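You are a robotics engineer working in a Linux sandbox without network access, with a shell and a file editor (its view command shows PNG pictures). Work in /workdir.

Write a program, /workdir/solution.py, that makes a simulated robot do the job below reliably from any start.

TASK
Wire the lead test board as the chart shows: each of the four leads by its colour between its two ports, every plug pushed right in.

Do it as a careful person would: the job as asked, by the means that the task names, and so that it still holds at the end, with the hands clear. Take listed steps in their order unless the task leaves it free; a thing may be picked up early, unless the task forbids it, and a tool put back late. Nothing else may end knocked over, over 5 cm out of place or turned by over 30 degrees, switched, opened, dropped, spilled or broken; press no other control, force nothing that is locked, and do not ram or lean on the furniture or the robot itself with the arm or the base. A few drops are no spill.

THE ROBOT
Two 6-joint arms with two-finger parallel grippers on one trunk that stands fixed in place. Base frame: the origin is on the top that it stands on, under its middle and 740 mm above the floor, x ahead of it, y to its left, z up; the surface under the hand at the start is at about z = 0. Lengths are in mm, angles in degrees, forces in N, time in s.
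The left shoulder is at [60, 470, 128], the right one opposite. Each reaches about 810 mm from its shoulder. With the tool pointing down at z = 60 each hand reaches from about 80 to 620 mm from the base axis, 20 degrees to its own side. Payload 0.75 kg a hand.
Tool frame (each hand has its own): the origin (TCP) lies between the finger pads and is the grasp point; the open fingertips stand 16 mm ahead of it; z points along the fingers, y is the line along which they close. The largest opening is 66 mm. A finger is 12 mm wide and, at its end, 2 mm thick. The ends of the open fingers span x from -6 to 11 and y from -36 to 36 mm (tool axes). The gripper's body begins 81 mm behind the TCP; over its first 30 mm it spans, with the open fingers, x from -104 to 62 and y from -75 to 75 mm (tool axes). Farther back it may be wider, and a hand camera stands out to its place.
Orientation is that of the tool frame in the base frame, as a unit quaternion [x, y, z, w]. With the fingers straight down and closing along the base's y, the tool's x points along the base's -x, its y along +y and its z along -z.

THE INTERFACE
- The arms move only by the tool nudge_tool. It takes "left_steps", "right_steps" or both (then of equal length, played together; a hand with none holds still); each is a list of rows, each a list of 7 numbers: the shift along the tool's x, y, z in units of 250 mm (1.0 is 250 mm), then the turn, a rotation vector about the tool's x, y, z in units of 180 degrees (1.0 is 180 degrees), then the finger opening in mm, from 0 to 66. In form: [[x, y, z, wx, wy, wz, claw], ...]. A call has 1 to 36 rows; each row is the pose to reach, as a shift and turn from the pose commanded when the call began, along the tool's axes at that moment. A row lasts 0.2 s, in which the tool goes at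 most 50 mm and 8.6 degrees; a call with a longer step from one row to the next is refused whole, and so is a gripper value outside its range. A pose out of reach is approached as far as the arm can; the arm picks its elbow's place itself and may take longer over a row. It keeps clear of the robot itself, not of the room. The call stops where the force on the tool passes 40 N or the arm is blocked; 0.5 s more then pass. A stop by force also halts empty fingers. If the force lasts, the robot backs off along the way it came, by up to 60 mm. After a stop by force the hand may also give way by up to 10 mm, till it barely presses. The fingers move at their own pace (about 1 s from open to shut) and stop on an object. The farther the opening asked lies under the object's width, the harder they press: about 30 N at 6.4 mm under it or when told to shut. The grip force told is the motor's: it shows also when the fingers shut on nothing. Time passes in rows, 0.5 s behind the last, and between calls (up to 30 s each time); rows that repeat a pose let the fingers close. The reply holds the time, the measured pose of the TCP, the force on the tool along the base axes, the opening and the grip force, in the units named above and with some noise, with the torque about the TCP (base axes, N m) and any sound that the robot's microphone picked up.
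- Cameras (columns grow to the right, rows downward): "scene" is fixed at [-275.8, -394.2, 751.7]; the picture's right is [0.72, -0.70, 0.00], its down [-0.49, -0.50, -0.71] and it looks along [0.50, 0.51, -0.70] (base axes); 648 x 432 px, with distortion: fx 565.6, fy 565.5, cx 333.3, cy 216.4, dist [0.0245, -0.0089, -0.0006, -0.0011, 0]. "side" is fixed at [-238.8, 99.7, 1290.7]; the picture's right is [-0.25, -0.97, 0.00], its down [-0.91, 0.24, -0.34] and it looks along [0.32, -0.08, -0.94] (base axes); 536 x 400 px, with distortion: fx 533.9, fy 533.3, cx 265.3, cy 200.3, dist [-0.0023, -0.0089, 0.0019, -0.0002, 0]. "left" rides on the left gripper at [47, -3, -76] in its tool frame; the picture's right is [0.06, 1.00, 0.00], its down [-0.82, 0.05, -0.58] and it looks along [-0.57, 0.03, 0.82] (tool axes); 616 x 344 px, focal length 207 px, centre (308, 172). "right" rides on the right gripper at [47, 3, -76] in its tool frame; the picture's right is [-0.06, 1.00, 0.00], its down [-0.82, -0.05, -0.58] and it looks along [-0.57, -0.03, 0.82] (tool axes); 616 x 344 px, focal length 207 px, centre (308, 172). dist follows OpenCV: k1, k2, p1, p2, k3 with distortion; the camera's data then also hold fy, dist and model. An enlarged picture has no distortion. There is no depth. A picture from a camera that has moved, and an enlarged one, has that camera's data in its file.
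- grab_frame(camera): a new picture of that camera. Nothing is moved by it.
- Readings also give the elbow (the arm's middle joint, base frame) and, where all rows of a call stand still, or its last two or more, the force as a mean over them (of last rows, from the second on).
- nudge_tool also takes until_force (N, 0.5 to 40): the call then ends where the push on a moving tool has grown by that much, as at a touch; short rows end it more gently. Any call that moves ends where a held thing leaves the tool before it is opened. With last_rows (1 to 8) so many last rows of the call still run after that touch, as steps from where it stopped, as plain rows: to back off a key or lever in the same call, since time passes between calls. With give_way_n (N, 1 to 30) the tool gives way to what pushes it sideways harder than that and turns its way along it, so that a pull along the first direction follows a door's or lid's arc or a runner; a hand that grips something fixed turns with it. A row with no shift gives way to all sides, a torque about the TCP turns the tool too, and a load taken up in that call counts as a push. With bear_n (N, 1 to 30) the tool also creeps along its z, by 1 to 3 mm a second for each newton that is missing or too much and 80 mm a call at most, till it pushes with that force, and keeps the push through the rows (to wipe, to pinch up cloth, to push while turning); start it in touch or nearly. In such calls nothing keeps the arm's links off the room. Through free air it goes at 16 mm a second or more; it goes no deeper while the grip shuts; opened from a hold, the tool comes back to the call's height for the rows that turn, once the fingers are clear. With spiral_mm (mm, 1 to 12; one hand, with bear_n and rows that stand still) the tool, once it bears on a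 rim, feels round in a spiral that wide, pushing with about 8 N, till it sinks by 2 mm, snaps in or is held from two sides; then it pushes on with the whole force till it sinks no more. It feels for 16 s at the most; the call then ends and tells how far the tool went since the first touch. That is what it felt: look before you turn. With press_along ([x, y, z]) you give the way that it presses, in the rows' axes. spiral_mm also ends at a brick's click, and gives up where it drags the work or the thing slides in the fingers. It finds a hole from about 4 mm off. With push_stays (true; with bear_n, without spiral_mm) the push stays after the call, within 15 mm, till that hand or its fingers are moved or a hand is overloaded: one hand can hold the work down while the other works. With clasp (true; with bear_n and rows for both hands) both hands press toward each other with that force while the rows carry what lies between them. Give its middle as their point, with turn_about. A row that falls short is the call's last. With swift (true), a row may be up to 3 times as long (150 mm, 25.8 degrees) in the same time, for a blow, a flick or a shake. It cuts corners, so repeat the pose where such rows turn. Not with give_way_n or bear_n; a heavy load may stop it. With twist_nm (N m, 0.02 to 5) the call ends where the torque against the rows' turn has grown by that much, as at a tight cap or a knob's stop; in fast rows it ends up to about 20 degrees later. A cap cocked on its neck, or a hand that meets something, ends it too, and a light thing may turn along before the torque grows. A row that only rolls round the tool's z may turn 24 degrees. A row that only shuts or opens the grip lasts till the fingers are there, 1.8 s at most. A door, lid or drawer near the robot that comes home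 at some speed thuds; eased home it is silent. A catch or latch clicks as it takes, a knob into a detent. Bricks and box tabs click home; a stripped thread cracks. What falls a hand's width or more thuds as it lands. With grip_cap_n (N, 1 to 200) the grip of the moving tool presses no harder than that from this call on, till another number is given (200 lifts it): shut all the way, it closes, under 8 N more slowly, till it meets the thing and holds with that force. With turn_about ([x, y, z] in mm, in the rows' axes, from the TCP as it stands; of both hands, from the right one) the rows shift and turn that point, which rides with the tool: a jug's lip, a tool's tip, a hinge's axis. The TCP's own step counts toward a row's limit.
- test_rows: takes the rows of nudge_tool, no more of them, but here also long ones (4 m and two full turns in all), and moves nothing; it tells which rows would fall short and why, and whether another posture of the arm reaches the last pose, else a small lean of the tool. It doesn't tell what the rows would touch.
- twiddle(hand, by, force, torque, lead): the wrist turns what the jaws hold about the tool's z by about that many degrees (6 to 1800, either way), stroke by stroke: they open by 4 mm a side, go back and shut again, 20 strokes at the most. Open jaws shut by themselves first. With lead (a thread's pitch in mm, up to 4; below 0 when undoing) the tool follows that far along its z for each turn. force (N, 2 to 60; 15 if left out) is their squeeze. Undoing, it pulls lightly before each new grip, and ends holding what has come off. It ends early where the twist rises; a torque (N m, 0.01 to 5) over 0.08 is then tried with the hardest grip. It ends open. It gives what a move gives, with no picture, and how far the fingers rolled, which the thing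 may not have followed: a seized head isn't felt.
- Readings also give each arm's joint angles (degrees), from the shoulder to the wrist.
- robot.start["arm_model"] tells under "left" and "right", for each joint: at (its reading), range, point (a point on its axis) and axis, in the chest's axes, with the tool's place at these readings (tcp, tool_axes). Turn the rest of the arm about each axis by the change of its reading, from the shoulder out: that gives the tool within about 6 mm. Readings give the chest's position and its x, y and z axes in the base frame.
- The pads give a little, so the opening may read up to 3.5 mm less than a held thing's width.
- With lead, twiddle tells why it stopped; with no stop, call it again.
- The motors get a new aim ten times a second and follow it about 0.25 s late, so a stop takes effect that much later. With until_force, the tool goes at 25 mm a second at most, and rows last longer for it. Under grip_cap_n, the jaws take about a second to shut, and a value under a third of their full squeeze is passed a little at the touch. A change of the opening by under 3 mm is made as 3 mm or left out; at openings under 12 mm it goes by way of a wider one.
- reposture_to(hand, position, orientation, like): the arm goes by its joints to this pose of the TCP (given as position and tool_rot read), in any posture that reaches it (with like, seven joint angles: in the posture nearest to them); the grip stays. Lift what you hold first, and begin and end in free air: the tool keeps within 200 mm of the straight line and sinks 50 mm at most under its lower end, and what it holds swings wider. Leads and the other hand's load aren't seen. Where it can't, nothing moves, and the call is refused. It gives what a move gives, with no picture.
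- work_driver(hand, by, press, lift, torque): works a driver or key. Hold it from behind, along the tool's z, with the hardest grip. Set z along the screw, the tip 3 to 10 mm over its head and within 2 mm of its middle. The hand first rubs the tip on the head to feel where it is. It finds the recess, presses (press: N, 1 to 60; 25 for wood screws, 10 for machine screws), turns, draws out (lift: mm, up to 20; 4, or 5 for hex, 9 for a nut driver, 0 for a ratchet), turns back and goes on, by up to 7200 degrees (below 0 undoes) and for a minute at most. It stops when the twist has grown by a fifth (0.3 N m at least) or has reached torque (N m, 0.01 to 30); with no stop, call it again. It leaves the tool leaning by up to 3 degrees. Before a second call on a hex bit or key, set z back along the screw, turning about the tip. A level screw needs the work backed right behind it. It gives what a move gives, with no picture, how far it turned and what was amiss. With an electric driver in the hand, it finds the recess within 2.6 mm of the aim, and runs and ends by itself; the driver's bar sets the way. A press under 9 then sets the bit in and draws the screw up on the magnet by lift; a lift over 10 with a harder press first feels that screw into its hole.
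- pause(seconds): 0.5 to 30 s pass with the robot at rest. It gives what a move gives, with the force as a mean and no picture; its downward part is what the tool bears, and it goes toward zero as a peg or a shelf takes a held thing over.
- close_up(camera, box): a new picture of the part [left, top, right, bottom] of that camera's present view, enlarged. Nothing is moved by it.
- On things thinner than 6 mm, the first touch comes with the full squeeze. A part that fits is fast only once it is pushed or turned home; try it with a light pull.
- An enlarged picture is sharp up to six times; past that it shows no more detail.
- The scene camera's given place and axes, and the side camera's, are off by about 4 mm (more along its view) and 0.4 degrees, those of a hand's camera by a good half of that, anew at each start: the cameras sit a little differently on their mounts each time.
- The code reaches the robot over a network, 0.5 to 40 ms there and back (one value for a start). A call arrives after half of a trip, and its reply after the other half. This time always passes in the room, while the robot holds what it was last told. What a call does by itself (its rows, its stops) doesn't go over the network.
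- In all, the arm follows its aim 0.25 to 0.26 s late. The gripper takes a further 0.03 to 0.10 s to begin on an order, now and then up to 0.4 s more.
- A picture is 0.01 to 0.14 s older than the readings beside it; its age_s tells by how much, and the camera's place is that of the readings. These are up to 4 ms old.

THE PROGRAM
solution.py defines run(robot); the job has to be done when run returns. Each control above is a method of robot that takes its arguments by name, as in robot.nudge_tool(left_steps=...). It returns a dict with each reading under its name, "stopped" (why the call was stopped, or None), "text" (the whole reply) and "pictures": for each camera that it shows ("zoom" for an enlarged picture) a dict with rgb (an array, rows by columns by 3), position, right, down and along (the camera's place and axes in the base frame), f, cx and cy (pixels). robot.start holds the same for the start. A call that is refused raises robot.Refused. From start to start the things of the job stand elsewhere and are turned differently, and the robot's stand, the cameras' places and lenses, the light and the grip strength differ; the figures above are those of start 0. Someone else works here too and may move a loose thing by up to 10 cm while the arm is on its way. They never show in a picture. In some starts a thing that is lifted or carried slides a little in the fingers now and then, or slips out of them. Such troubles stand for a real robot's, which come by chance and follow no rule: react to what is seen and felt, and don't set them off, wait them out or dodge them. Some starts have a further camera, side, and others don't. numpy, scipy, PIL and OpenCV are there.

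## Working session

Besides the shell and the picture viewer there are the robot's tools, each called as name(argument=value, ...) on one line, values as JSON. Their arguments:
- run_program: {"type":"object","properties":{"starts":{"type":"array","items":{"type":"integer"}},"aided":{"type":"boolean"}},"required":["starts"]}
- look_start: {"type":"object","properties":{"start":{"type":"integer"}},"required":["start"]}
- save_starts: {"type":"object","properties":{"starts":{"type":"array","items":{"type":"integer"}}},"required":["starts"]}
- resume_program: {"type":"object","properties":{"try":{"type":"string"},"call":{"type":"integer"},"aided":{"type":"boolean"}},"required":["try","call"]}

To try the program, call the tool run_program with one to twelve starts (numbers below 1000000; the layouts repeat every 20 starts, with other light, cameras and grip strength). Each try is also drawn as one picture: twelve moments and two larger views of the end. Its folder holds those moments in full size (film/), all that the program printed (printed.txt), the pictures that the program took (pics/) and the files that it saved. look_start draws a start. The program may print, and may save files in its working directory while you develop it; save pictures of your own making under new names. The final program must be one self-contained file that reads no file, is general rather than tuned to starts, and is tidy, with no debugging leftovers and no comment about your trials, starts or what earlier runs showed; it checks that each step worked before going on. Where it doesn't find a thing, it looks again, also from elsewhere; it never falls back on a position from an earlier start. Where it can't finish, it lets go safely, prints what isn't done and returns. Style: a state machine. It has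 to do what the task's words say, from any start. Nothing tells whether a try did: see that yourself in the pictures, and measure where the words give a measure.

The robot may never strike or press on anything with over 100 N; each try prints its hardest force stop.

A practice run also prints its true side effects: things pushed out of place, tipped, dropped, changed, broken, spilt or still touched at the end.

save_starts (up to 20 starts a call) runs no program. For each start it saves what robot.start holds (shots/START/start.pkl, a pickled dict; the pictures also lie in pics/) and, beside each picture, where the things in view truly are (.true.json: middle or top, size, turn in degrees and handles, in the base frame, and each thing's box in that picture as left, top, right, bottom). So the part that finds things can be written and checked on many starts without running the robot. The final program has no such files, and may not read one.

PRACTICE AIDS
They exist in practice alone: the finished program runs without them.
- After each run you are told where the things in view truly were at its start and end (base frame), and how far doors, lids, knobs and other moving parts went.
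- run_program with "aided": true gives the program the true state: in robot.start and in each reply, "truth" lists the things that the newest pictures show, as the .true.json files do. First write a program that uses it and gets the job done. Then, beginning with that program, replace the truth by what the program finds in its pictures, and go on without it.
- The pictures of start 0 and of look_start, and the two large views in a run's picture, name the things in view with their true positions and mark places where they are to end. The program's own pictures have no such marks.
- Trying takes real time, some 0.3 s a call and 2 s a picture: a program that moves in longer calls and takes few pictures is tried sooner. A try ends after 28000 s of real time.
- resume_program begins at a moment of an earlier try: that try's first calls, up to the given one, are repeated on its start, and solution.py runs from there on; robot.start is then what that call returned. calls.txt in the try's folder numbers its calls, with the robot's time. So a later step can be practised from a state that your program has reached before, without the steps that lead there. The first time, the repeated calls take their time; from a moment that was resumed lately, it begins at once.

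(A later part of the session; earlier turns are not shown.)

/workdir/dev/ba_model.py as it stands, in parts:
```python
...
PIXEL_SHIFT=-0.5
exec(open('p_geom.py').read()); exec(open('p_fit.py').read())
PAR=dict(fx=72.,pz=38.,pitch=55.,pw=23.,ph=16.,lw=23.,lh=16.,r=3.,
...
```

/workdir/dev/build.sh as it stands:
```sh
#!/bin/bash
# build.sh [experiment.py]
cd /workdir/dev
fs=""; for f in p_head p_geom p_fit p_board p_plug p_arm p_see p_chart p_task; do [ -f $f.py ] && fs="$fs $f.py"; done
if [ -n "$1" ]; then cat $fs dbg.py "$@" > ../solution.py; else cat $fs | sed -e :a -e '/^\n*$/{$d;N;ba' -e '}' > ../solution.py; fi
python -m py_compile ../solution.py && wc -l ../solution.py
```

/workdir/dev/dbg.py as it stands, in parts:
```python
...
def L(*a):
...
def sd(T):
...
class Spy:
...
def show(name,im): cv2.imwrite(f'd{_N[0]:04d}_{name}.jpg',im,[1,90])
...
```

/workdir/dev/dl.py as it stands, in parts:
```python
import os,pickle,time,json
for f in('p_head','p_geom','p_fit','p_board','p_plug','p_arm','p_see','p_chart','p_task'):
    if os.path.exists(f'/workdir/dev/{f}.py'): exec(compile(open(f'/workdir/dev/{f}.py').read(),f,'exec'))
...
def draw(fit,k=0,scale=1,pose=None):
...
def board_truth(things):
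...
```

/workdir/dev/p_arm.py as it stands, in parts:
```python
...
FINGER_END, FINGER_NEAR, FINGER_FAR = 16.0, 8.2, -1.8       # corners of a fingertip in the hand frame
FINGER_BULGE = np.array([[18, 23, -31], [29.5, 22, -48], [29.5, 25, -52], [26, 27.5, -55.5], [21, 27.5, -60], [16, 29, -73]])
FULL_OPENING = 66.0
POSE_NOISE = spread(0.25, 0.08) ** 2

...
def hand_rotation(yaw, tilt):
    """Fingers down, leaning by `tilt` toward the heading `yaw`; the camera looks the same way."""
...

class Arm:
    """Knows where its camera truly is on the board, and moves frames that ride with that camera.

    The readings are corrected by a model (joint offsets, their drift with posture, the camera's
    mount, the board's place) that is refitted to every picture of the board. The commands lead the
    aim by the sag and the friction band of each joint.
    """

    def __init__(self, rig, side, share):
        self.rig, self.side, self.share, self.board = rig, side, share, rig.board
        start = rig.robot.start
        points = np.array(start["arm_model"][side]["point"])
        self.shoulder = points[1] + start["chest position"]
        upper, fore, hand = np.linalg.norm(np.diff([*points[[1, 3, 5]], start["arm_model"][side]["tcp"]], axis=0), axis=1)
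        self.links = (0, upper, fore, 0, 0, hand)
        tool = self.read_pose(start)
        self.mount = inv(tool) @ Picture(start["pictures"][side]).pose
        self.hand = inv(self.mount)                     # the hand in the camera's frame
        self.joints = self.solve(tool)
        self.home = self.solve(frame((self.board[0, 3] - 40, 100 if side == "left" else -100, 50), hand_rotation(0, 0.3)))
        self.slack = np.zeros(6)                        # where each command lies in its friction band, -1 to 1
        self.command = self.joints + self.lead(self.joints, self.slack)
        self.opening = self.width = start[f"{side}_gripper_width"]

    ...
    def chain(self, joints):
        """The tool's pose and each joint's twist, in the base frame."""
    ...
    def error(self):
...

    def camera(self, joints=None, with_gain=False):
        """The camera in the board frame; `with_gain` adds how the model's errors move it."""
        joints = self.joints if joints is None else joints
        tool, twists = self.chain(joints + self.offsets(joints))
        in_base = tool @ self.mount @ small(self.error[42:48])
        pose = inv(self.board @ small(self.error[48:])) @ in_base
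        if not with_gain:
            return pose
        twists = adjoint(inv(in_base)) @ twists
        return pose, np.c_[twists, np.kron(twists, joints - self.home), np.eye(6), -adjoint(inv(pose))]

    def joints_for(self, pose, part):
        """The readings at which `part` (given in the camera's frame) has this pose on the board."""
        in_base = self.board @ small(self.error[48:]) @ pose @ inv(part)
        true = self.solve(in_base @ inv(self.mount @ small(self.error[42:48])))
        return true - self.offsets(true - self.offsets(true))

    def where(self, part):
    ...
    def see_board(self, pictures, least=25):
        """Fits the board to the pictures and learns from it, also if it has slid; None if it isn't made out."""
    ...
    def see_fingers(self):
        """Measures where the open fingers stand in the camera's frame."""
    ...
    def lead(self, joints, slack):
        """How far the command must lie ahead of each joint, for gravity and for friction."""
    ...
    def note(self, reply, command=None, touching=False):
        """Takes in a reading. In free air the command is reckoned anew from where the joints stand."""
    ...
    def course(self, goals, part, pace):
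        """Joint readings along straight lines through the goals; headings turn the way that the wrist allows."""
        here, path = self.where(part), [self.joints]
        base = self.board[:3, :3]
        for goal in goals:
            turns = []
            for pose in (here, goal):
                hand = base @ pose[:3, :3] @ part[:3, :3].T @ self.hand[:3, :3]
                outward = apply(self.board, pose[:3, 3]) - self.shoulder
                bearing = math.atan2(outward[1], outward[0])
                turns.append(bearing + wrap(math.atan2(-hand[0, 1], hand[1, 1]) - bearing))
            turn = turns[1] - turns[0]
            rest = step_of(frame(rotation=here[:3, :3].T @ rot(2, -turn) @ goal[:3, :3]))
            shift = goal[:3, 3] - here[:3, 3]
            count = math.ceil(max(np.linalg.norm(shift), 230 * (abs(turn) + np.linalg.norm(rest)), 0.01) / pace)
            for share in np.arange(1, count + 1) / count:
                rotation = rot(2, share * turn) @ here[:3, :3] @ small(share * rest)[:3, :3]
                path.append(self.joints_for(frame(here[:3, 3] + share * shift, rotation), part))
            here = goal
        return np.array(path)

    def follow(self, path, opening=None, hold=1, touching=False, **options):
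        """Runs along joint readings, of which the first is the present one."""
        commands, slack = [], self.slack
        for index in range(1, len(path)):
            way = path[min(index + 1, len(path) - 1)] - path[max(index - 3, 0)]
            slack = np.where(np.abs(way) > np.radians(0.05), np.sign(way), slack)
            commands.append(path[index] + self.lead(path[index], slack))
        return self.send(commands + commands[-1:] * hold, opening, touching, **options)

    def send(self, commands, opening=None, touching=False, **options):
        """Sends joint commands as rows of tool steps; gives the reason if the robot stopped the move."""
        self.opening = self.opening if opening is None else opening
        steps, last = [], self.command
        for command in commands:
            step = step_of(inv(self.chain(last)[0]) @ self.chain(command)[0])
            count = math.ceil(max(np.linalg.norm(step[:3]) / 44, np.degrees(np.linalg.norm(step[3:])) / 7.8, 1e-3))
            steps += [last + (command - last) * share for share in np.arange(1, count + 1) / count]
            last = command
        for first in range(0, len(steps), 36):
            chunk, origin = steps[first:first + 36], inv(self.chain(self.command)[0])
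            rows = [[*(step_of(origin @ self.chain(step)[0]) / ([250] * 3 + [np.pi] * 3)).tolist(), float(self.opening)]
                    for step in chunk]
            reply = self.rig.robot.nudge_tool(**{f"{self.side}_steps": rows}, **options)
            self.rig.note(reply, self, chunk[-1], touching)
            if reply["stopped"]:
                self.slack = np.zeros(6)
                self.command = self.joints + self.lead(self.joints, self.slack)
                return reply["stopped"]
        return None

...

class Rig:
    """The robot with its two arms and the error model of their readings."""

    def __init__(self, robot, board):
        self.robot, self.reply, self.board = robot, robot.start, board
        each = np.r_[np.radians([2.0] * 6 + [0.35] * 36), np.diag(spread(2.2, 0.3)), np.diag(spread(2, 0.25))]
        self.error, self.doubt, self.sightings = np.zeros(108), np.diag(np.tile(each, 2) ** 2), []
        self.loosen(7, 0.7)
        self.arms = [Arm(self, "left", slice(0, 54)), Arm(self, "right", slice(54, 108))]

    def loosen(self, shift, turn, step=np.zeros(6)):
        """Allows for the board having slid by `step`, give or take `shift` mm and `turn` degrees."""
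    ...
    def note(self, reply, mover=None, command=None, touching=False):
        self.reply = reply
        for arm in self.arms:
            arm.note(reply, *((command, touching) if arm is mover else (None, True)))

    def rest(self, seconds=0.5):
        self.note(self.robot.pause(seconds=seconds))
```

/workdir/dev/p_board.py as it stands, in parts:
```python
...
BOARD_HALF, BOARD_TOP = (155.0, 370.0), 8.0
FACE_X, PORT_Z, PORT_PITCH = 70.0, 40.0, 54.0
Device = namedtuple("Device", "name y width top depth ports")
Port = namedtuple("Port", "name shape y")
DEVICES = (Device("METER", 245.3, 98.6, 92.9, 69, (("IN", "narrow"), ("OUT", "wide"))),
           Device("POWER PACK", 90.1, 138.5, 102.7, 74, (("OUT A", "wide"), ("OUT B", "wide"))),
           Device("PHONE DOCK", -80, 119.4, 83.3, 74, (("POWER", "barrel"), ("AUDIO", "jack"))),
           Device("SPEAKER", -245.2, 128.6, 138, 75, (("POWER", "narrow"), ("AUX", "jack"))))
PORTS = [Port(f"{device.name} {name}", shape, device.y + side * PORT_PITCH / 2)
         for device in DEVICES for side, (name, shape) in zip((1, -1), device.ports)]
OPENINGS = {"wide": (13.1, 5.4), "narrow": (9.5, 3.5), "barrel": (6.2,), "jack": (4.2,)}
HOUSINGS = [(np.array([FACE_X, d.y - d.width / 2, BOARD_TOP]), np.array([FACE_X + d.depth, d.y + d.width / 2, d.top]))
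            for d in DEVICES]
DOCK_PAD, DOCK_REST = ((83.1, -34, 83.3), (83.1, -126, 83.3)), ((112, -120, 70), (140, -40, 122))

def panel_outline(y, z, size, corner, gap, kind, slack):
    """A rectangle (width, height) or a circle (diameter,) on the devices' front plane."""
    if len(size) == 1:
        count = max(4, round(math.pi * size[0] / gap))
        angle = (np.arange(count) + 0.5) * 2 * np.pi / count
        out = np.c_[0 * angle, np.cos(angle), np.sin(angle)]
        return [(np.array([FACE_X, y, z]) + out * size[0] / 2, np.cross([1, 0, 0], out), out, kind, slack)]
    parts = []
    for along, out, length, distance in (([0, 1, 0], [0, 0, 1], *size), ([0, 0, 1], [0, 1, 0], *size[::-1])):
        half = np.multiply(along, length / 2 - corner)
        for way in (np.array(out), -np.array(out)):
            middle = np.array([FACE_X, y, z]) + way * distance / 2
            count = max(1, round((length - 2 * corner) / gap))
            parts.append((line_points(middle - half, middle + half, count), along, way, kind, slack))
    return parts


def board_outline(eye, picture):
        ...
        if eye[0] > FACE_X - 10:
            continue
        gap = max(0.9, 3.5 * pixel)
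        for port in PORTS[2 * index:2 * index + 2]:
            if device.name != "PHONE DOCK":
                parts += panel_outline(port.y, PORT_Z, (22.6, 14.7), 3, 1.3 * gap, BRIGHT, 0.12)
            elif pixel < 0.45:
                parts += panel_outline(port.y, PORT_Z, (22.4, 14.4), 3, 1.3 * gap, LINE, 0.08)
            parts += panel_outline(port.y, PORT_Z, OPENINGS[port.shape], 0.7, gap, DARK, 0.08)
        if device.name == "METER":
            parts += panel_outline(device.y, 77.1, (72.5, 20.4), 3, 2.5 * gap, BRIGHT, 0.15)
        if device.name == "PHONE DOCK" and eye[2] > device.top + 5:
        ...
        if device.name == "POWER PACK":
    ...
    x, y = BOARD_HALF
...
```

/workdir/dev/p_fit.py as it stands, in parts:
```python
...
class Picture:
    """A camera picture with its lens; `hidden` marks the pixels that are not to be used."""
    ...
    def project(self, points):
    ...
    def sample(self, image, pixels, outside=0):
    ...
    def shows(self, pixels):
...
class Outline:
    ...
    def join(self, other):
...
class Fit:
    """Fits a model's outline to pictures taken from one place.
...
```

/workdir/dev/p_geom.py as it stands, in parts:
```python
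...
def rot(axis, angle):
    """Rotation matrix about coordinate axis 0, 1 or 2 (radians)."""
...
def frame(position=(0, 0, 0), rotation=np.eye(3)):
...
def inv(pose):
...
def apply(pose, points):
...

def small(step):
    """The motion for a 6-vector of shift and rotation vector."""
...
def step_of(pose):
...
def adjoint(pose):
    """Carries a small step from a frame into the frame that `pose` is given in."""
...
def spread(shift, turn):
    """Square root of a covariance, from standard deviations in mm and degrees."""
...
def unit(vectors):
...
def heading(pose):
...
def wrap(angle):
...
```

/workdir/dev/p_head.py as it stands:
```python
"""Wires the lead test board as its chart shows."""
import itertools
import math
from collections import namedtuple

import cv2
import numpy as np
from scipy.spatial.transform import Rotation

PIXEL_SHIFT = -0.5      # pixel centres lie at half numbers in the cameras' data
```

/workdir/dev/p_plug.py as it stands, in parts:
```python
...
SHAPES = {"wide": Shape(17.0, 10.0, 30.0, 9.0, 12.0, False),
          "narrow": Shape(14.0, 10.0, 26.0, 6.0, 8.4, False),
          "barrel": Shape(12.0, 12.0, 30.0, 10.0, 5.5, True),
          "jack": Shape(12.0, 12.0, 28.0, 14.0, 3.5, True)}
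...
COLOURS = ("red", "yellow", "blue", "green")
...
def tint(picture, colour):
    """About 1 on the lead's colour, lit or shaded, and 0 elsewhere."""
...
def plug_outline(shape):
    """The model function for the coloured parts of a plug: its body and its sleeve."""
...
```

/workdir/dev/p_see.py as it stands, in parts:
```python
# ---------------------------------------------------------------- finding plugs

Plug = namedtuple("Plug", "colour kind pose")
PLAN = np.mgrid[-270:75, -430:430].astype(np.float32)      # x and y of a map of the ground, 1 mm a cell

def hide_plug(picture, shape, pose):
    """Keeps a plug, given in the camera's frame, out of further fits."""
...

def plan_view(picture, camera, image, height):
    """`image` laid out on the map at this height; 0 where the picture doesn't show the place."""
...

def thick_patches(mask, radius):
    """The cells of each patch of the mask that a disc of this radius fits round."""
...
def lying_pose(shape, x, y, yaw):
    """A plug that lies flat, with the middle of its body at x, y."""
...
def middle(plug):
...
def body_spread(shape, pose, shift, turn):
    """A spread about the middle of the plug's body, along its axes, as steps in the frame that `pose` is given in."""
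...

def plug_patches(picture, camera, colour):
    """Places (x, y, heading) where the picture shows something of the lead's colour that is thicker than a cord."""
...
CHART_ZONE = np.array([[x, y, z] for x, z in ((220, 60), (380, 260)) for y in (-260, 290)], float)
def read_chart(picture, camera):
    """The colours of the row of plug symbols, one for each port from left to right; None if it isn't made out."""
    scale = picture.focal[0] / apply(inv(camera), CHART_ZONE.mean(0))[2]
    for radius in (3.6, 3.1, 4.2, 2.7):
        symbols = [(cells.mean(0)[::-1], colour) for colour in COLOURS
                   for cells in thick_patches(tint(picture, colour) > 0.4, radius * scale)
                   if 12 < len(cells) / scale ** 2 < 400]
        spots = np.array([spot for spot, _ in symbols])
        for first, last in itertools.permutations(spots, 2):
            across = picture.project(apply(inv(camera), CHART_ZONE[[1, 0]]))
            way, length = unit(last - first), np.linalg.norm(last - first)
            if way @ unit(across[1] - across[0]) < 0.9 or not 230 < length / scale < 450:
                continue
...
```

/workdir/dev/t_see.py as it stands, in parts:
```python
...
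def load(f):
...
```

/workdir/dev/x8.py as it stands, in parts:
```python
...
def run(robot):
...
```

View /workdir/v/a.png

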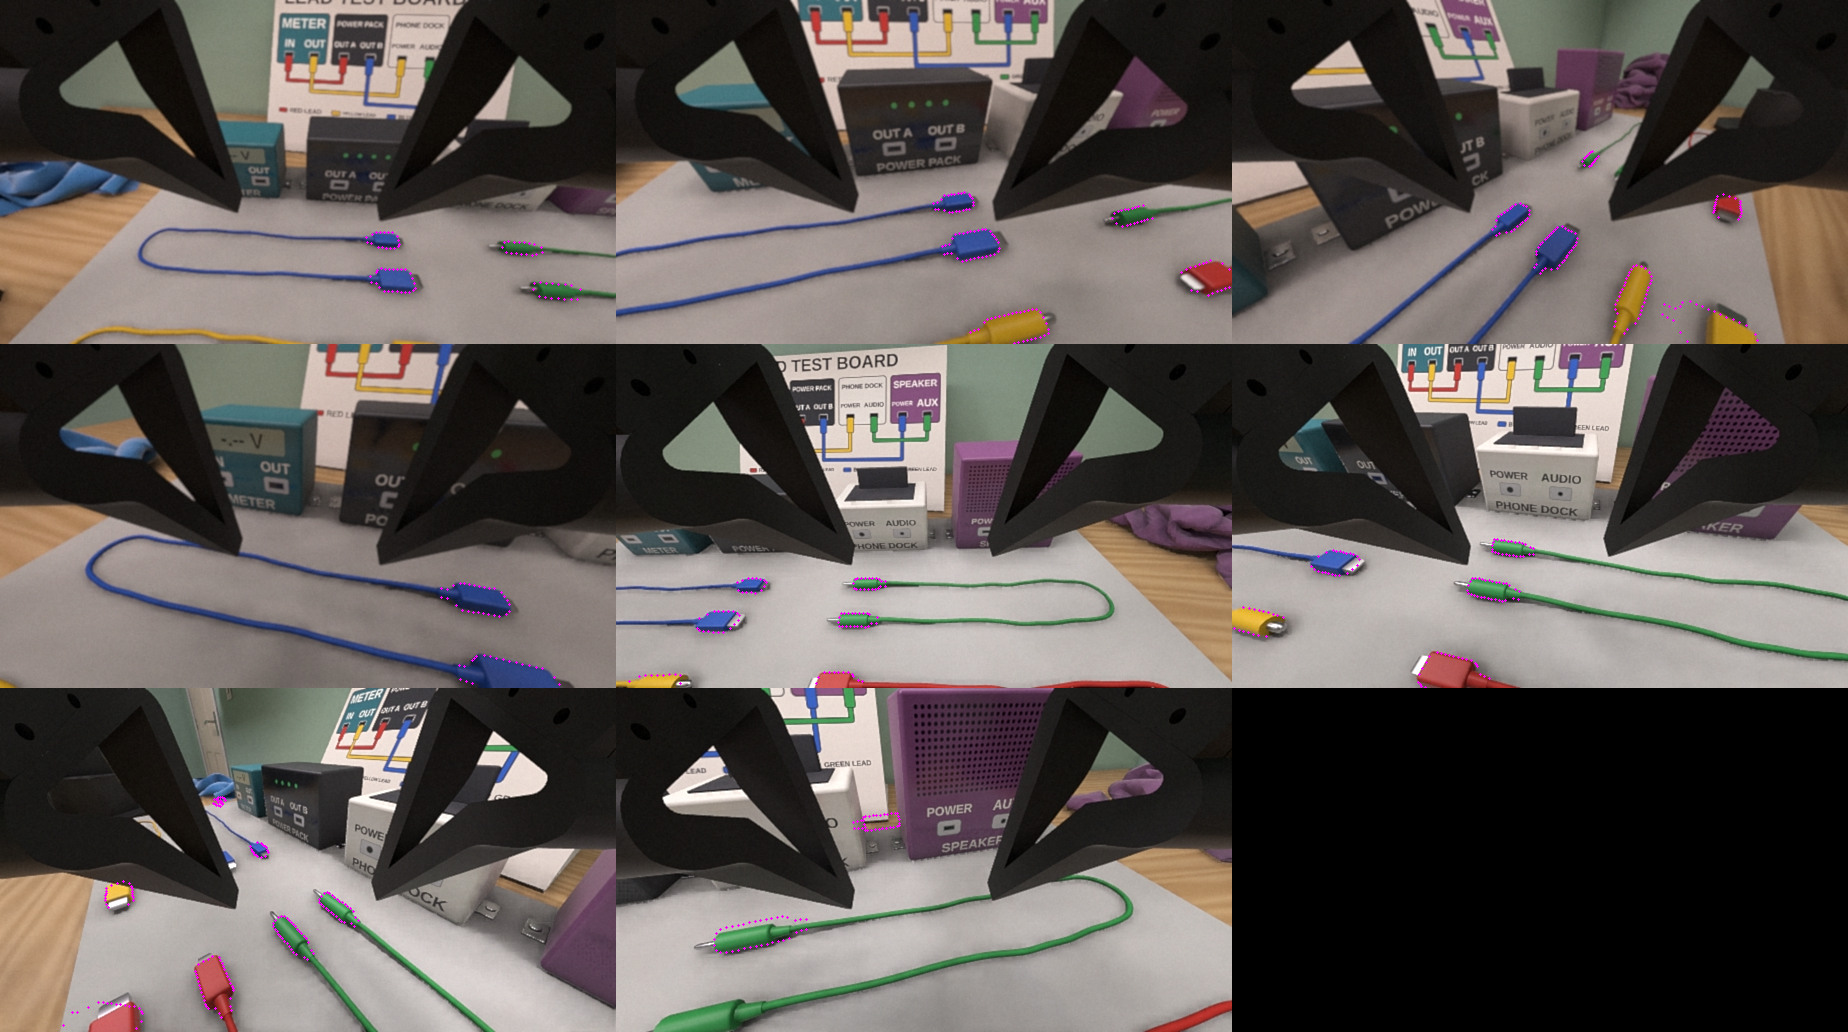

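```bash
cd /workdir/dev; cat > t_col.py <<'E'
exec(open('dl.py').read())
import glob
ims=[]
for k in range(20):
    st=pickle.load(open(f'/workdir/shots/{k}/start.pkl','rb'))
    th=json.load(open(glob.glob(f'/workdir/shots/{k}/pics/*scene*.true.json')[0]))['things']; B=board_truth(th)
    row=f'{k:2d} '
    for cam in('left','right'):
        p=Picture(st['pictures'][cam]); ft=Fit([p],board_outline,inv(p.pose)@B,spread(8,3)); c=inv(ft.pose)
        for col in COLOURS:
            T=tint(p,col); 
            pts=np.array([apply(c*0+ft.pose,apply(inv(B),t['centre'])) for t in th if t['name'].startswith(col) and 'plug' in t['name']])
            px=p.project(pts); v=p.sample(cv2.dilate(T,np.ones((3,3))),px[None])[0]
            row+=f' {col[0]}{v.max():.2f}'
        w=plan_view(p,c,tint(p,'yellow'),0); m=(np.abs(PLAN[0])>165)|(np.abs(PLAN[1])>380); m&=w>0
        row+=f' wood {np.percentile(w[m],[50,99]) if m.any() else 0} |'
    print(row)
E
python t_col.py
cat > t_chart.py <<'E'
exec(open('dl.py').read())
import glob
for run in('014_start0','014_start19','008_start4'):
    im=cv2.imread(f'/workdir/runs/{run}/film/'+sorted(os.listdir(f'/workdir/runs/{run}/film'))[-1])[...,::-1].copy(); k=run.split('start')[1]
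    st=pickle.load(open(f'/workdir/shots/{k}/start.pkl','rb')); d=dict(st['pictures']['scene']); print(im.shape); d['rgb']=im[:432,:648]
    B=board_truth(json.load(open(glob.glob(f'/workdir/shots/{k}/pics/*scene*.true.json')[0]))['things'])
    p=Picture(d); t=time.time(); print(read_chart(p,inv(B)@p.pose),time.time()-t)
E
python t_chart.py
```

```text
 0  r0.00 y0.00 b0.69 g0.71 wood [0.63 0.65] | r0.00 y0.00 b0.00 g0.00 wood [0.7  0.73] |
 1  r0.00 y0.00 b0.74 g0.70 wood [0.62 0.67] | r0.00 y0.00 b0.70 g0.68 wood [0.7  0.74] |
 2  r0.00 y0.00 b0.76 g0.75 wood [0.59 0.66] | r1.00 y1.17 b0.79 g0.70 wood [0.67 0.72] |
 3  r1.01 y1.27 b0.80 g0.66 wood [0.47 0.54] | r0.95 y1.25 b0.82 g0.66 wood [0.6  0.67] |
 4  r1.07 y1.35 b0.74 g0.78 wood [0.73 0.81] | r0.98 y1.31 b0.72 g0.77 wood [0.81 0.84] |
 5  r0.00 y0.00 b0.71 g0.76 wood [0.72 0.74] | r0.00 y0.00 b0.76 g0.65 wood [0.59 0.65] |
 6  r1.02 y1.22 b0.71 g0.66 wood [0.58 0.65] | r0.00 y0.00 b0.74 g0.69 wood [0.67 0.72] |
 7  r0.00 y0.00 b0.71 g0.73 wood [0.69 0.73] | r0.00 y0.00 b0.72 g0.70 wood [0.71 0.74] |
 8  r0.00 y0.00 b0.72 g0.66 wood [0.62 0.65] | r0.00 y0.00 b0.73 g0.65 wood [0.65 0.67] |
 9  r1.02 y1.31 b0.73 g0.74 wood [0.68 0.73] | r0.97 y1.21 b0.76 g0.67 wood [0.7  0.73] |
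10  r0.00 y0.00 b0.71 g0.76 wood [0.71 0.75] | r0.00 y0.00 b0.64 g0.74 wood [0.78 0.8 ] |
11  r1.09 y1.23 b0.67 g0.75 wood [0.69 0.72] | r0.00 y0.00 b0.73 g0.71 wood [0.71 0.74] |
12  r0.00 y0.00 b0.63 g0.56 wood [0.69 0.71] | r0.95 y1.28 b0.69 g0.74 wood [0.74 0.76] |
13  r1.04 y1.22 b0.77 g0.66 wood [0.5  0.57] | r0.89 y1.16 b0.79 g0.59 wood [0.55 0.6 ] |
14  r0.00 y0.00 b0.69 g0.75 wood [0.68 0.73] | r0.00 y0.00 b0.75 g0.71 wood [0.68 0.74] |
15  r0.00 y0.00 b0.75 g0.76 wood [0.66 0.72] | r1.03 y1.25 b0.77 g0.66 wood [0.67 0.72] |
16  r0.00 y0.00 b0.68 g0.75 wood [0.69 0.71] | r0.00 y0.00 b0.67 g0.75 wood [0.75 0.79] |
17  r0.00 y0.00 b0.68 g0.71 wood [0.6  0.66] | r0.00 y0.00 b0.78 g0.65 wood [0.65 0.7 ] |
18  r1.07 y1.34 b0.74 g0.75 wood [0.74 0.79] | r0.95 y1.35 b0.76 g0.71 wood [0.75 0.78] |
19  r0.00 y0.00 b0.69 g0.78 wood [0.75 0.78] | r0.00 y0.00 b0.66 g0.76 wood [0.77 0.79] |
(400, 640, 3)
['red', 'yellow', 'red', 'blue', 'yellow', 'green', 'blue', 'green'] 0.18637752532958984
(400, 640, 3)
None 0.2528572082519531
(400, 640, 3)
None 0.34282422065734863
```

```bash
cd /workdir/dev; python - <<'E'
s=open('p_head.py').read()
s='''"""Wires the lead test board as its chart shows.

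The board, the plugs and the fingers are measured by fitting their outlines to pictures. One hand
holds the board down while the other pushes a plug home. A plug that its hand can't bring to the
port is set down within the other hand's reach. The class Job at the end is the state machine.
"""
import copy
import itertools
import math
from collections import Counter, namedtuple
from enum import Enum

import cv2
import numpy as np
from scipy.spatial.transform import Rotation

PIXEL_SHIFT = -0.5      # pixel centres lie at half numbers in the cameras' data


'''
open('p_head.py','w').write(s)

s=open('p_geom.py').read()
s=s.replace('''def small(step):''','''def lifted(pose, height):
    return frame((0, 0, height)) @ pose


def distance(first, second):
    return np.linalg.norm(first[:3, 3] - second[:3, 3])


def small(step):''')
open('p_geom.py','w').write(s)

s=open('p_board.py').read()
s=s.replace('''Port = namedtuple("Port", "name shape y")''','''Port = namedtuple("Port", "name kind y device")''')
s=s.replace('''Port(f"{device.name} {name}", shape, device.y + side * PORT_PITCH / 2)
         for device in DEVICES for side, (name, shape) in''','''Port(f"{device.name} {name}", kind, device.y + side * PORT_PITCH / 2, device)
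         for device in DEVICES for side, (name, kind) in''')
s=s.replace("OPENINGS[port.shape]","OPENINGS[port.kind]")
s=s.replace('''def panel_outline(''','''def seat(port):
    """The pose of a plug that is right in."""
    return frame((FACE_X, port.y, PORT_Z))


def panel_outline(''')
open('p_board.py','w').write(s)

s=open('p_see.py').read()
s=s.replace('''PLAN = np.mgrid''','''LEAD_LEVELS = {"red": 0.45, "yellow": 0.9, "blue": 0.35, "green": 0.35}     # the least tint of a plug; wood has less
PLAN = np.mgrid''')
a=s.index('def plan_view'); b=s.index('def thick_patches')
s=s[:a]+'''def plan_view(picture, camera):
    """The pixel of each map cell, and whether the picture shows that cell well: near, and not at a slant."""
    cells = np.stack([*PLAN, np.full_like(PLAN[0], BOARD_TOP + 6)], -1)
    seen = apply(inv(camera), cells)
    pixels, far = picture.project(seen), np.linalg.norm(seen, axis=-1)
    steep = camera[2, 3] - BOARD_TOP > 0.5 * far
    return pixels, steep & (seen[..., 2] > 20) & (far < 1.5 * picture.focal[0]) & picture.shows(pixels)


'''+s[b:]
a=s.index('def plug_patches'); b=s.index('# ------',a)
s=s[:a]+'''def plug_places(mask):
    """Places (x, y, heading) where a map of one lead's colour has something thicker than a cord."""
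    places = []
    for cells in thick_patches(mask, 3.8):
        if 30 < len(cells) < 1100:
            x, y = cells.mean(0) + PLAN[:, 0, 0]
            along = np.linalg.eigh(np.cov(cells.T))[1][:, 1]
            places.append((x, y, math.atan2(along[1], along[0])))
    return places


def identify_plug(picture, camera, colour, kinds, place):
    """Tries each kind of plug, both ways round, at this place; None if none of them fits."""
    best, best_merit, level = None, 0.6, tint(picture, colour)
    for kind, turn in itertools.product(kinds, (0, np.pi)):
        shape = SHAPES[kind]
        pose = inv(camera) @ lying_pose(shape, *place[:2], place[2] + turn)
        for shift, angle in (((3, 3, 1.2), (6, 2, 14)), ((1, 1, 0.5), (2, 1, 4))):
            fit = Fit([picture], plug_outline(shape), pose, body_spread(shape, pose, shift, angle), [level])
            pose = fit.pose
        axis = [[x, 0, 0] for x in (-shape.body - 8, -shape.body / 2, 6)]
        pixels = picture.project(apply(pose, axis))[None]
        sleeve, body, tip = picture.sample(level, pixels)[0] / LEAD_LEVELS[colour]
        merit = fit.merit + 0.1 * np.clip(sleeve - tip, -1, 1)
        if merit > best_merit and body > 0.8 and picture.shows(pixels)[0, :2].all():
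            found = Plug(colour, kind, camera @ pose)
            best, best_merit = found._replace(pose=lying_pose(shape, *middle(found)[:2], heading(found.pose))), merit
    return best


'''+s[b:]
s=s.replace('''    for radius in (3.6, 3.1, 4.2, 2.7):
        symbols = [(cells.mean(0)[::-1], colour) for colour in COLOURS
                   for cells in thick_patches(tint(picture, colour) > 0.4, radius * scale)
''','''    masks = {colour: tint(picture, colour) > 0.4 for colour in COLOURS}
    rightward = unit(np.diff(picture.project(apply(inv(camera), CHART_ZONE[[1, 0]])), axis=0)[0])
    for radius in (3.6, 3.1, 4.2, 2.7):
        symbols = [(cells.mean(0)[::-1], colour) for colour in COLOURS for cells in thick_patches(masks[colour], radius * scale)
''')
s=s.replace('''            across = picture.project(apply(inv(camera), CHART_ZONE[[1, 0]]))
''','').replace("way @ unit(across[1] - across[0]) < 0.9","way @ rightward < 0.9")
open('p_see.py','w').write(s)

s=open('p_arm.py').read()
s=s.replace('''FULL_OPENING = 66.0
''','''FINGERTIP = np.array([FINGER_NEAR, 0, FINGER_END])
FULL_OPENING, TRAVEL_HEIGHT = 66.0, 85.0
JOINT_STIFFNESS = 1000 * np.array([150, 170, 230, 54, 80, 10.0])        # N mm for each radian
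''')
s=s.replace('''class Arm:
''','''def hand_pose(x, y, z, yaw, tilt):
    """A pose of the hand on the board; the angles are in degrees."""
    return frame((x, y, z), hand_rotation(math.radians(yaw), math.radians(tilt)))


class Arm:
''')
s=s.replace('''        self.rig, self.side, self.share, self.board = rig, side, share, rig.board
''','''        self.rig, self.side, self.share, self.board = rig, side, share, rig.board
        self.sign = 1 if side == "left" else -1
''')
s=s.replace('''100 if side == "left" else -100''','''100 * self.sign''')
s=s.replace('''    def camera(self, joints=None''','''    def board_in_base(self):
        return self.board @ small(self.error[48:])

    def camera(self, joints=None''')
s=s.replace("inv(self.board @ small(self.error[48:])) @ in_base","inv(self.board_in_base()) @ in_base").replace("in_base = self.board @ small(self.error[48:]) @ pose","in_base = self.board_in_base() @ pose")
s=s.replace('''        base = self.board[:3, :3]
''','''        board = self.board_in_base()
''').replace("hand = base @ pose[:3, :3]","hand = board[:3, :3] @ pose[:3, :3]").replace("outward = apply(self.board, pose[:3, 3])","outward = apply(board, pose[:3, 3])")
s=s.replace('''        self.opening = self.opening if opening is None else opening
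        steps, last = [], self.command
''','''        self.opening = self.opening if opening is None else opening
        steps, last = [], self.command
''')
a=s.index('    def follow('); b=s.index('class Rig')
s=s[:a]+'''    def send(self, commands, opening=None, touching=False):
        """Sends joint commands as rows of tool steps; False if the robot stopped the move."""
        self.opening = self.opening if opening is None else opening
        steps, last = [], self.command
        for command in commands:
            step = step_of(inv(self.chain(last)[0]) @ self.chain(command)[0])
            count = math.ceil(max(np.linalg.norm(step[:3]) / 44, np.degrees(np.linalg.norm(step[3:])) / 7.8, 1e-3))
            steps += [last + (command - last) * share for share in np.arange(1, count + 1) / count]
            last = command
        for first in range(0, len(steps), 36):
            chunk, origin = steps[first:first + 36], inv(self.chain(self.command)[0])
            rows = [[*(step_of(origin @ self.chain(step)[0]) / ([250] * 3 + [np.pi] * 3)).tolist(), float(self.opening)]
                    for step in chunk]
            reply = self.rig.robot.nudge_tool(**{f"{self.side}_steps": rows})
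            self.rig.note(reply, self, chunk[-1], touching)
            if reply["stopped"]:
                self.command, self.slack = self.joints, np.zeros(6)
                return False
        return True

    def move(self, goals, part, pace=22.0, opening=None):
        """Carries `part` through the goals at `pace` mm a row; tells whether it got there."""
        path, commands, slack = self.course(goals, part, pace), [], self.slack
        for index in range(1, len(path)):
            way = path[min(index + 1, len(path) - 1)] - path[max(index - 3, 0)]
            slack = np.where(np.abs(way) > np.radians(0.05), np.sign(way), slack)
            commands.append(path[index] + self.lead(path[index], slack))
        return self.send(commands + commands[-1:], opening) and distance(self.where(part), goals[-1]) < 12

    def travel(self, goal, part, opening=None):
        """Goes up clear of the plugs and cords, across, and down to the goal."""
        goals = [lifted(pose, TRAVEL_HEIGHT - pose[2, 3]) for pose in (self.where(part), goal) if pose[2, 3] < TRAVEL_HEIGHT]
        return self.move(goals + [goal], part, opening=opening) or self.move([goal], part)

    def settle(self, goal, part, within, tries=2):
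        for _ in range(tries):
            if distance(self.where(part), goal) > within:
                self.move([goal], part, pace=4.0)

    def press(self, goal, part, force):
        """Goes to the goal in one stroke, and winds the soft joints up to bear there with this force (board axes)."""
        path = self.course([goal], part, 4.0)
        way = path[-1] - path[0]
        slack = np.sign(way) * (np.abs(way) > np.radians(0.05))
        commands = [joints + self.lead(joints, slack) for joints in path]
        tool, twists = self.chain(path[-1])
        force = self.board[:3, :3] @ force
        last = commands[-1] + twists.T @ np.r_[force, np.cross((tool @ self.mount @ part)[:3, 3], force)] / JOINT_STIFFNESS
        commands = [self.command] + commands[1:-1]
        return self.send(commands[1:] + [(commands[-1] + last) / 2, last], touching=True)

    def grip(self, opening):
        return self.send([self.command] * 6, opening, touching=True)

    @property
    def force(self):
        return np.array(self.rig.reply[f"{self.side}_force"])


'''+s[b:]
s=s.replace('''    def rest(self, seconds=0.5):
        self.note(self.robot.pause(seconds=seconds))
''','''    def other(self, arm):
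        return self.arms[arm is self.arms[0]]
''')
s=s.replace('''        self.reply = reply
        for arm''','''        self.reply, self.snaps = reply, self.snaps + ("snap" in reply["text"])
        for arm''')
s=s.replace("self.robot, self.reply, self.board = robot, robot.start, board","self.robot, self.reply, self.board, self.snaps = robot, robot.start, board, 0")
open('p_arm.py','w').write(s.rstrip('\n')+'\n\n\n')
E
cat > p_plan.py <<'E'
# ---------------------------------------------------------------- choosing poses for the hands

Grasp = namedtuple("Grasp", "arm hand direct")      # the hand in the plug's frame; direct: on to the port in this grip
FINGER_BALLS = np.array([[FINGER_NEAR, 1, 15, 1], [FINGER_FAR, 1, 15, 1], [10, 8, -5, 3], [-8, 4, -5, 2],
                         [15, 18, -31, 4], [-15, 9, -30, 3], [24, 22, -55, 5], [-17, 20, -55, 5]])
BODY_BALLS = np.array([[8, 71, -85, 4.5], [-8, 71, -85, 4.5], [0, 63, -93, 13], [0, 40, -93, 13], [0, 15, -93, 13],
                       [-88, 12, -122, 17], [-60, 12, -122, 17], [-30, 12, -122, 17], [50, 10, -88, 18],
                       [0, 0, -135, 42], [0, 0, -180, 42], [45, 0, -130, 25]])
CHART_BLOCK = ((190, -300, 0), (400, 320, 270))
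MAST_RADIUS = 50.0


def hand_balls(hand, opening):
    """The middles and radii of balls that fill out the hand at this pose."""
    half = np.vstack([FINGER_BALLS + [0, opening / 2, 0, 0], BODY_BALLS])
    balls = np.vstack([half, half * [1, -1, 1, 1]])
    return apply(hand, balls[:, :3]), balls[:, 3]


def gap_to_boxes(points, radii, boxes):
    low, high = np.array(boxes, float).transpose(1, 0, 2)[:, :, None]
    return (np.linalg.norm(np.maximum(np.maximum(low - points, points - high), 0), axis=-1) - radii).min()


def gap_between(first, second):
    return (np.linalg.norm(first[0][:, None] - second[0], axis=-1) - first[1][:, None] - second[1]).min()


def grasp_pose(shape, tilt, roll=0, shift=0, reverse=False):
    """The hand in the frame of a lying plug, with the fingertips just clear of the ground; angles in degrees."""
    rotation = rot(0, math.radians(roll)) @ hand_rotation(0, math.radians(tilt))
    corner = [shift - 6, 0, 1 - shape.height / 2 + abs(math.sin(math.radians(roll))) * (shape.width / 2 + 4)]
    return frame((-shape.body / 2, 0, 0), rot(2, np.pi * reverse)) @ frame(corner - rotation @ FINGERTIP, rotation)


def squared(shape, pose):
    """Where a plug, given in the hand's frame, comes to lie once the fingers have closed on it."""
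    along = unit(pose[:3, 0] * [1, 0, 1])
    across = np.array([0, np.sign(pose[1, 1]), 0])
    centre = apply(pose, [-shape.body / 2, 0, 0]) * [1, 0, 1]
    return frame(centre + along * shape.body / 2, np.column_stack([along, across, np.cross(along, across)]))


class Layout:
    """What is known of the things on the board, and the choices of pose that follow from it."""

    def __init__(self, arms):
        self.arms = arms
        self.seated = set()     # ports
        self.lying = []         # plugs
        self.cords = {colour: np.zeros(PLAN[0].shape, bool) for colour in COLOURS}

    def forget(self, plug):
        self.lying = [other for other in self.lying if other is not plug]

    def add(self, plug, most):
        """Takes in a sighting; of `most` such plugs the oldest sighting gives way."""
        apart = [other for other in self.lying if other.colour != plug.colour or np.linalg.norm(middle(other) - middle(plug)) > 12]
        alike = [other for other in apart if other[:2] == plug[:2]] + [plug]
        self.lying = [other for other in apart if other[:2] != plug[:2]] + alike[max(len(alike) - most, 0):]

    def cover(self, pose, xs, ys, colours):
        """The share of a grid of places round a plug on which a cord or a plug of these colours was seen."""
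        cells = np.rint(apply(pose, [[x, y, 0] for x in xs for y in ys])[:, :2] - PLAN[:, 0, 0]).astype(int)
        rows, columns = np.clip(cells, 0, np.array(PLAN[0].shape) - 1).T
        return np.any([self.cords[colour][rows, columns] for colour in colours], axis=0).mean()

    def strain(self, arm, hand, opening):
        """How awkward this pose of a hand is: 0 if easy, and over 100 if it is out of reach or touches something."""
        points, radii = hand_balls(hand, opening)
        plugs = [((25, port.y - 9, PORT_Z - 7), (FACE_X, port.y + 9, PORT_Z + 7)) for port in self.seated]
        mast = np.linalg.norm(apply(arm.board_in_base(), points)[:, :2], axis=1) - radii - MAST_RADIUS
        room = min(gap_to_boxes(points, radii, [*HOUSINGS, DOCK_REST, CHART_BLOCK, *plugs]), mast.min())
        margin = arm.margin(arm.joints_for(hand, arm.hand))
        return max(0, 20 - margin) ** 2 / 40 + 0.8 * max(0, 7 - room) + 100 * (margin < 1 or room < 2)

    def strain_at_port(self, arm, port, in_hand):
        return self.strain(arm, seat(port) @ inv(in_hand), SHAPES[port.kind].width)

    def choose_grasp(self, plug, port, failures):
        """The easiest grasp of a lying plug; after failures another place along its body is favoured."""
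        shape, best, least = SHAPES[plug.kind], None, 100
        neighbours = [(inv(other.pose), SHAPES[other.kind]) for other in self.lying
                      if other is not plug and np.linalg.norm(middle(other) - middle(plug)) < 60]
        sides = [side * (shape.width / 2 + gap) for side in (1, -1) for gap in (3, 5, 7)]
        favoured = (0, -5, 3)[failures % 3]
        for arm, reverse, shift, tilt, roll in itertools.product(
                self.arms, (False, True), (0, -5, 3), (20, 14, 26, 6, 36), (0, 7, -7, 14, -14)):
            cost = 10 * reverse + 0.4 * abs(shift - favoured) + 0.15 * abs(tilt - 20) + 0.2 * abs(roll)
            if cost >= least:
                continue
            hand = grasp_pose(shape, tilt, roll, shift, reverse)
            pose = plug.pose @ hand
            cost += max(self.strain(arm, lifted(pose, height), shape.width + 14) for height in (0, 60))
            cost += 20 * self.cover(plug.pose, apply(hand, FINGERTIP - [5, 0, 0])[0] + np.arange(-6, 7, 2), sides, COLOURS)
            points, radii = hand_balls(pose, shape.width + 12)
            cost += sum(2 * max(0, 3 - gap_to_boxes(apply(into, points), radii, [((-near.body, -near.width / 2, -6), (near.tip, near.width / 2, 6))]))
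                        for into, near in neighbours)
            onward = 100 if reverse else self.strain_at_port(arm, port, squared(shape, inv(hand)))
            if cost + min(onward, 7) < least:
                best, least = Grasp(arm, hand, onward < 7), cost + min(onward, 7)
        return best

    def choose_set_down(self, arm, plug, in_hand, port):
        """A free place for the held plug from which a hand can take it on to its port."""
        shape, usual = SHAPES[plug.kind], grasp_pose(SHAPES[plug.kind], 20)
        onward = {taker: self.strain_at_port(taker, port, inv(usual)) for taker in self.arms}
        taker = min(onward, key=onward.get)
        others = [colour for colour in COLOURS if colour != plug.colour]
        best, least = None, np.inf
        for x, y, yaw in itertools.product(range(-120, 1, 20), range(-125, 126, 25), np.radians(range(-90, 91, 15))):
            pose, turn = lying_pose(shape, x, y, yaw), wrap(yaw - heading(plug.pose))
            cost = 2 * abs(turn) + 0.01 * np.linalg.norm(middle(plug)[:2] - (x, y))
            cost += sum(max(0, 60 - np.linalg.norm(middle(other)[:2] - (x, y))) for other in self.lying)
            if cost < least:
                cost += 60 * self.cover(pose, range(-shape.body - 16, shape.tip + 6, 2), range(-22, 23, 2), others)
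            if cost < least:
                cost += self.strain(arm, pose @ inv(in_hand), shape.width + 14)
            if cost < least:
                sprung = lying_pose(shape, x, y, yaw - 0.25 * turn)
                cost += max(self.strain(taker, place @ usual, shape.width + 14) for place in (pose, sprung))
            if cost < least:
                best, least = pose, cost
        return best

    def choose_hold(self, arm, port, working):
        """A place on top of a housing for the closed fingertips, near the port but clear of the working hand."""
        best, least = None, 100
        for device, share, yaw, tilt in itertools.product(DEVICES, (-1, -0.5, 0, 0.5, 1), (0, 20, 40, 55), (20, 30, 40)):
            on_pad = device.name == "PHONE DOCK"
            y = device.y + share * (device.width / 2 - 22)
            tip = hand_pose(FACE_X + 23, y, device.top + 1.5 + 2 * on_pad, -arm.sign * yaw, tilt)
            hand, apart = tip @ frame(-FINGERTIP), arm.sign * (y - port.y)
            cost = 0.04 * apart + 0.02 * abs(yaw - 40) + 0.05 * tilt
            if apart > 165 and cost < least:
                cost += max(self.strain(arm, lifted(hand, height), 0) for height in (10, 35))
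                gap = min(gap_between(hand_balls(frame(way) @ hand, 0), working) for way in ((0, 0, 0), (-70, 0, 35)))
                cost += 0.2 * max(0, 50 - gap) + 100 * (gap < 20)
                if cost < least:
                    best, least = tip, cost
        return best


E
cat > p_task.py <<'E'
# ---------------------------------------------------------------- the job

State = Enum("State", "FIND_BOARD CALIBRATE READ_CHART SURVEY CHOOSE APPROACH GRASP SET_DOWN CARRY "
                      "HOLD_BOARD AIM PUSH RELEASE CHECK_SEAT PUSH_HOME INSPECT FINISH DONE")

# Poses (x, y, z, yaw, tilt) of the left hand on the board; the right hand's are their mirror images.
PARKED = (-70, 320, 150, 0, 20)
CALIBRATION_VIEWS = ((-70, 150, 150, 0, 20), (-50, 110, 90, -15, 20), (-40, 100, 80, -55, 25), (-20, 170, 70, 10, 20))
SURVEY_VIEWS = ((-105, 45, 165, 0, 3), (-10, 90, 130, -10, 0), (-105, 190, 165, 0, 3), (-10, 230, 130, 0, 0),
                (-190, 120, 165, -20, -5), (-60, 20, 110, -60, 5), (-105, 320, 165, 0, 3), (-190, 250, 165, 0, -5))
CHART_VIEW = (-90, 30, 190, -8, 45)
HOLD_READING = 21.0                         # N, with the joints' friction in it
ENTRY_FORCES, SEATING_FORCES, SHOULDER_FORCES = (6, 9, 12), (15, 17.5, 20, 22), (6, 12, 16, 20, 24, 27)
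SEATED_DEPTH = -0.8                         # mm from the seat, as the pictures measure it
MOST_TRIES = {"search": 4, "approach": 14, "aim": 24, "push home": 3, "hold": 4, "inspect": 4}


def view_pose(arm, view):
    x, y, z, yaw, tilt = view
    return hand_pose(x, arm.sign * y, z, arm.sign * yaw, tilt)


class Job:
    """The state machine: each state is the method of its name, and gives the next state."""

    def __init__(self, robot):
        self.robot = robot
        self.rig = self.layout = self.scene_board = None
        self.chart = {}                     # port: colour
        self.tries, self.given_up = Counter(), set()
        self.surveyed = False               # nothing has been moved since the last survey
        self.port = self.plug = self.plan = self.arm = None
        self.held = self.grasped = None     # the plug in the camera's frame: as last seen, and as it was taken
        self.holder = None                  # the arm that holds the board down
        self.entered = self.standing = None

    def run(self):
        state = State.FIND_BOARD
        while state is not State.DONE:
            try:
                state = getattr(self, state.name.lower())()
            except (self.robot.Refused, np.linalg.LinAlgError) as error:
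                print(f"{state.name} failed: {error}")
                state = State.DONE if state is State.FINISH else State.FINISH

    # -- helpers

    @property
    def shape(self):
        return SHAPES[self.port.kind]

    def open_ports(self):
        return [port for port in PORTS if port not in self.layout.seated | self.given_up]

    def may_try(self, what):
        """Counts a try at the present port, and gives the port up after too many."""
        self.tries[what, self.port] += 1
        if self.tries[what, self.port] > MOST_TRIES[what]:
            self.given_up.add(self.port)
        return self.port not in self.given_up

    def before_port(self, gap, aside=(0, 0)):
        """The plug with its tip this far before the port's mouth."""
        return frame((-gap - self.shape.tip, *aside)) @ seat(self.port)

    def tip(self):
        """The held plug's tip from the port's mouth: inward, to the left, upward."""
        return apply(inv(seat(self.port)) @ self.arm.where(self.held), [self.shape.tip, 0, 0])

    def holding(self):
        return self.held is not None and self.arm.width > 6

    def park(self, arm):
        """Takes a hand off the board's housings, and aside."""
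        if arm is self.holder:
            self.holder = None
            arm.press(arm.where(arm.hand), arm.hand, np.zeros(3))
            arm.move([lifted(arm.where(arm.hand), 35), frame((-70, 0, 35)) @ arm.where(arm.hand)], arm.hand, pace=12)
            self.rig.loosen(1.5, 0.3)
        if distance(arm.where(arm.hand), view_pose(arm, PARKED)) > 30:
            arm.travel(view_pose(arm, PARKED), arm.hand, FULL_OPENING)

    def open_and_rise(self):
        self.held = None
        self.arm.grip(self.shape.width + 12)
        self.arm.note(self.rig.reply)
        hand = self.arm.where(self.arm.hand)
        self.arm.move([frame((-6, 0, 25)) @ hand, frame((-15, 0, 50)) @ hand], self.arm.hand, pace=10)

    def lose_plug(self):
        self.open_and_rise()
        return State.SURVEY

    # -- looking

    def fixed_picture(self, camera="scene"):
        return Picture(self.robot.grab_frame(camera=camera)["pictures"][camera])

    def without_plugs(self, arm, picture):
        """A copy of a hand's picture in which the seated plugs and the held one are hidden."""
        picture = copy.copy(picture)
        picture.hidden = picture.hidden.copy()
        for port in self.layout.seated:
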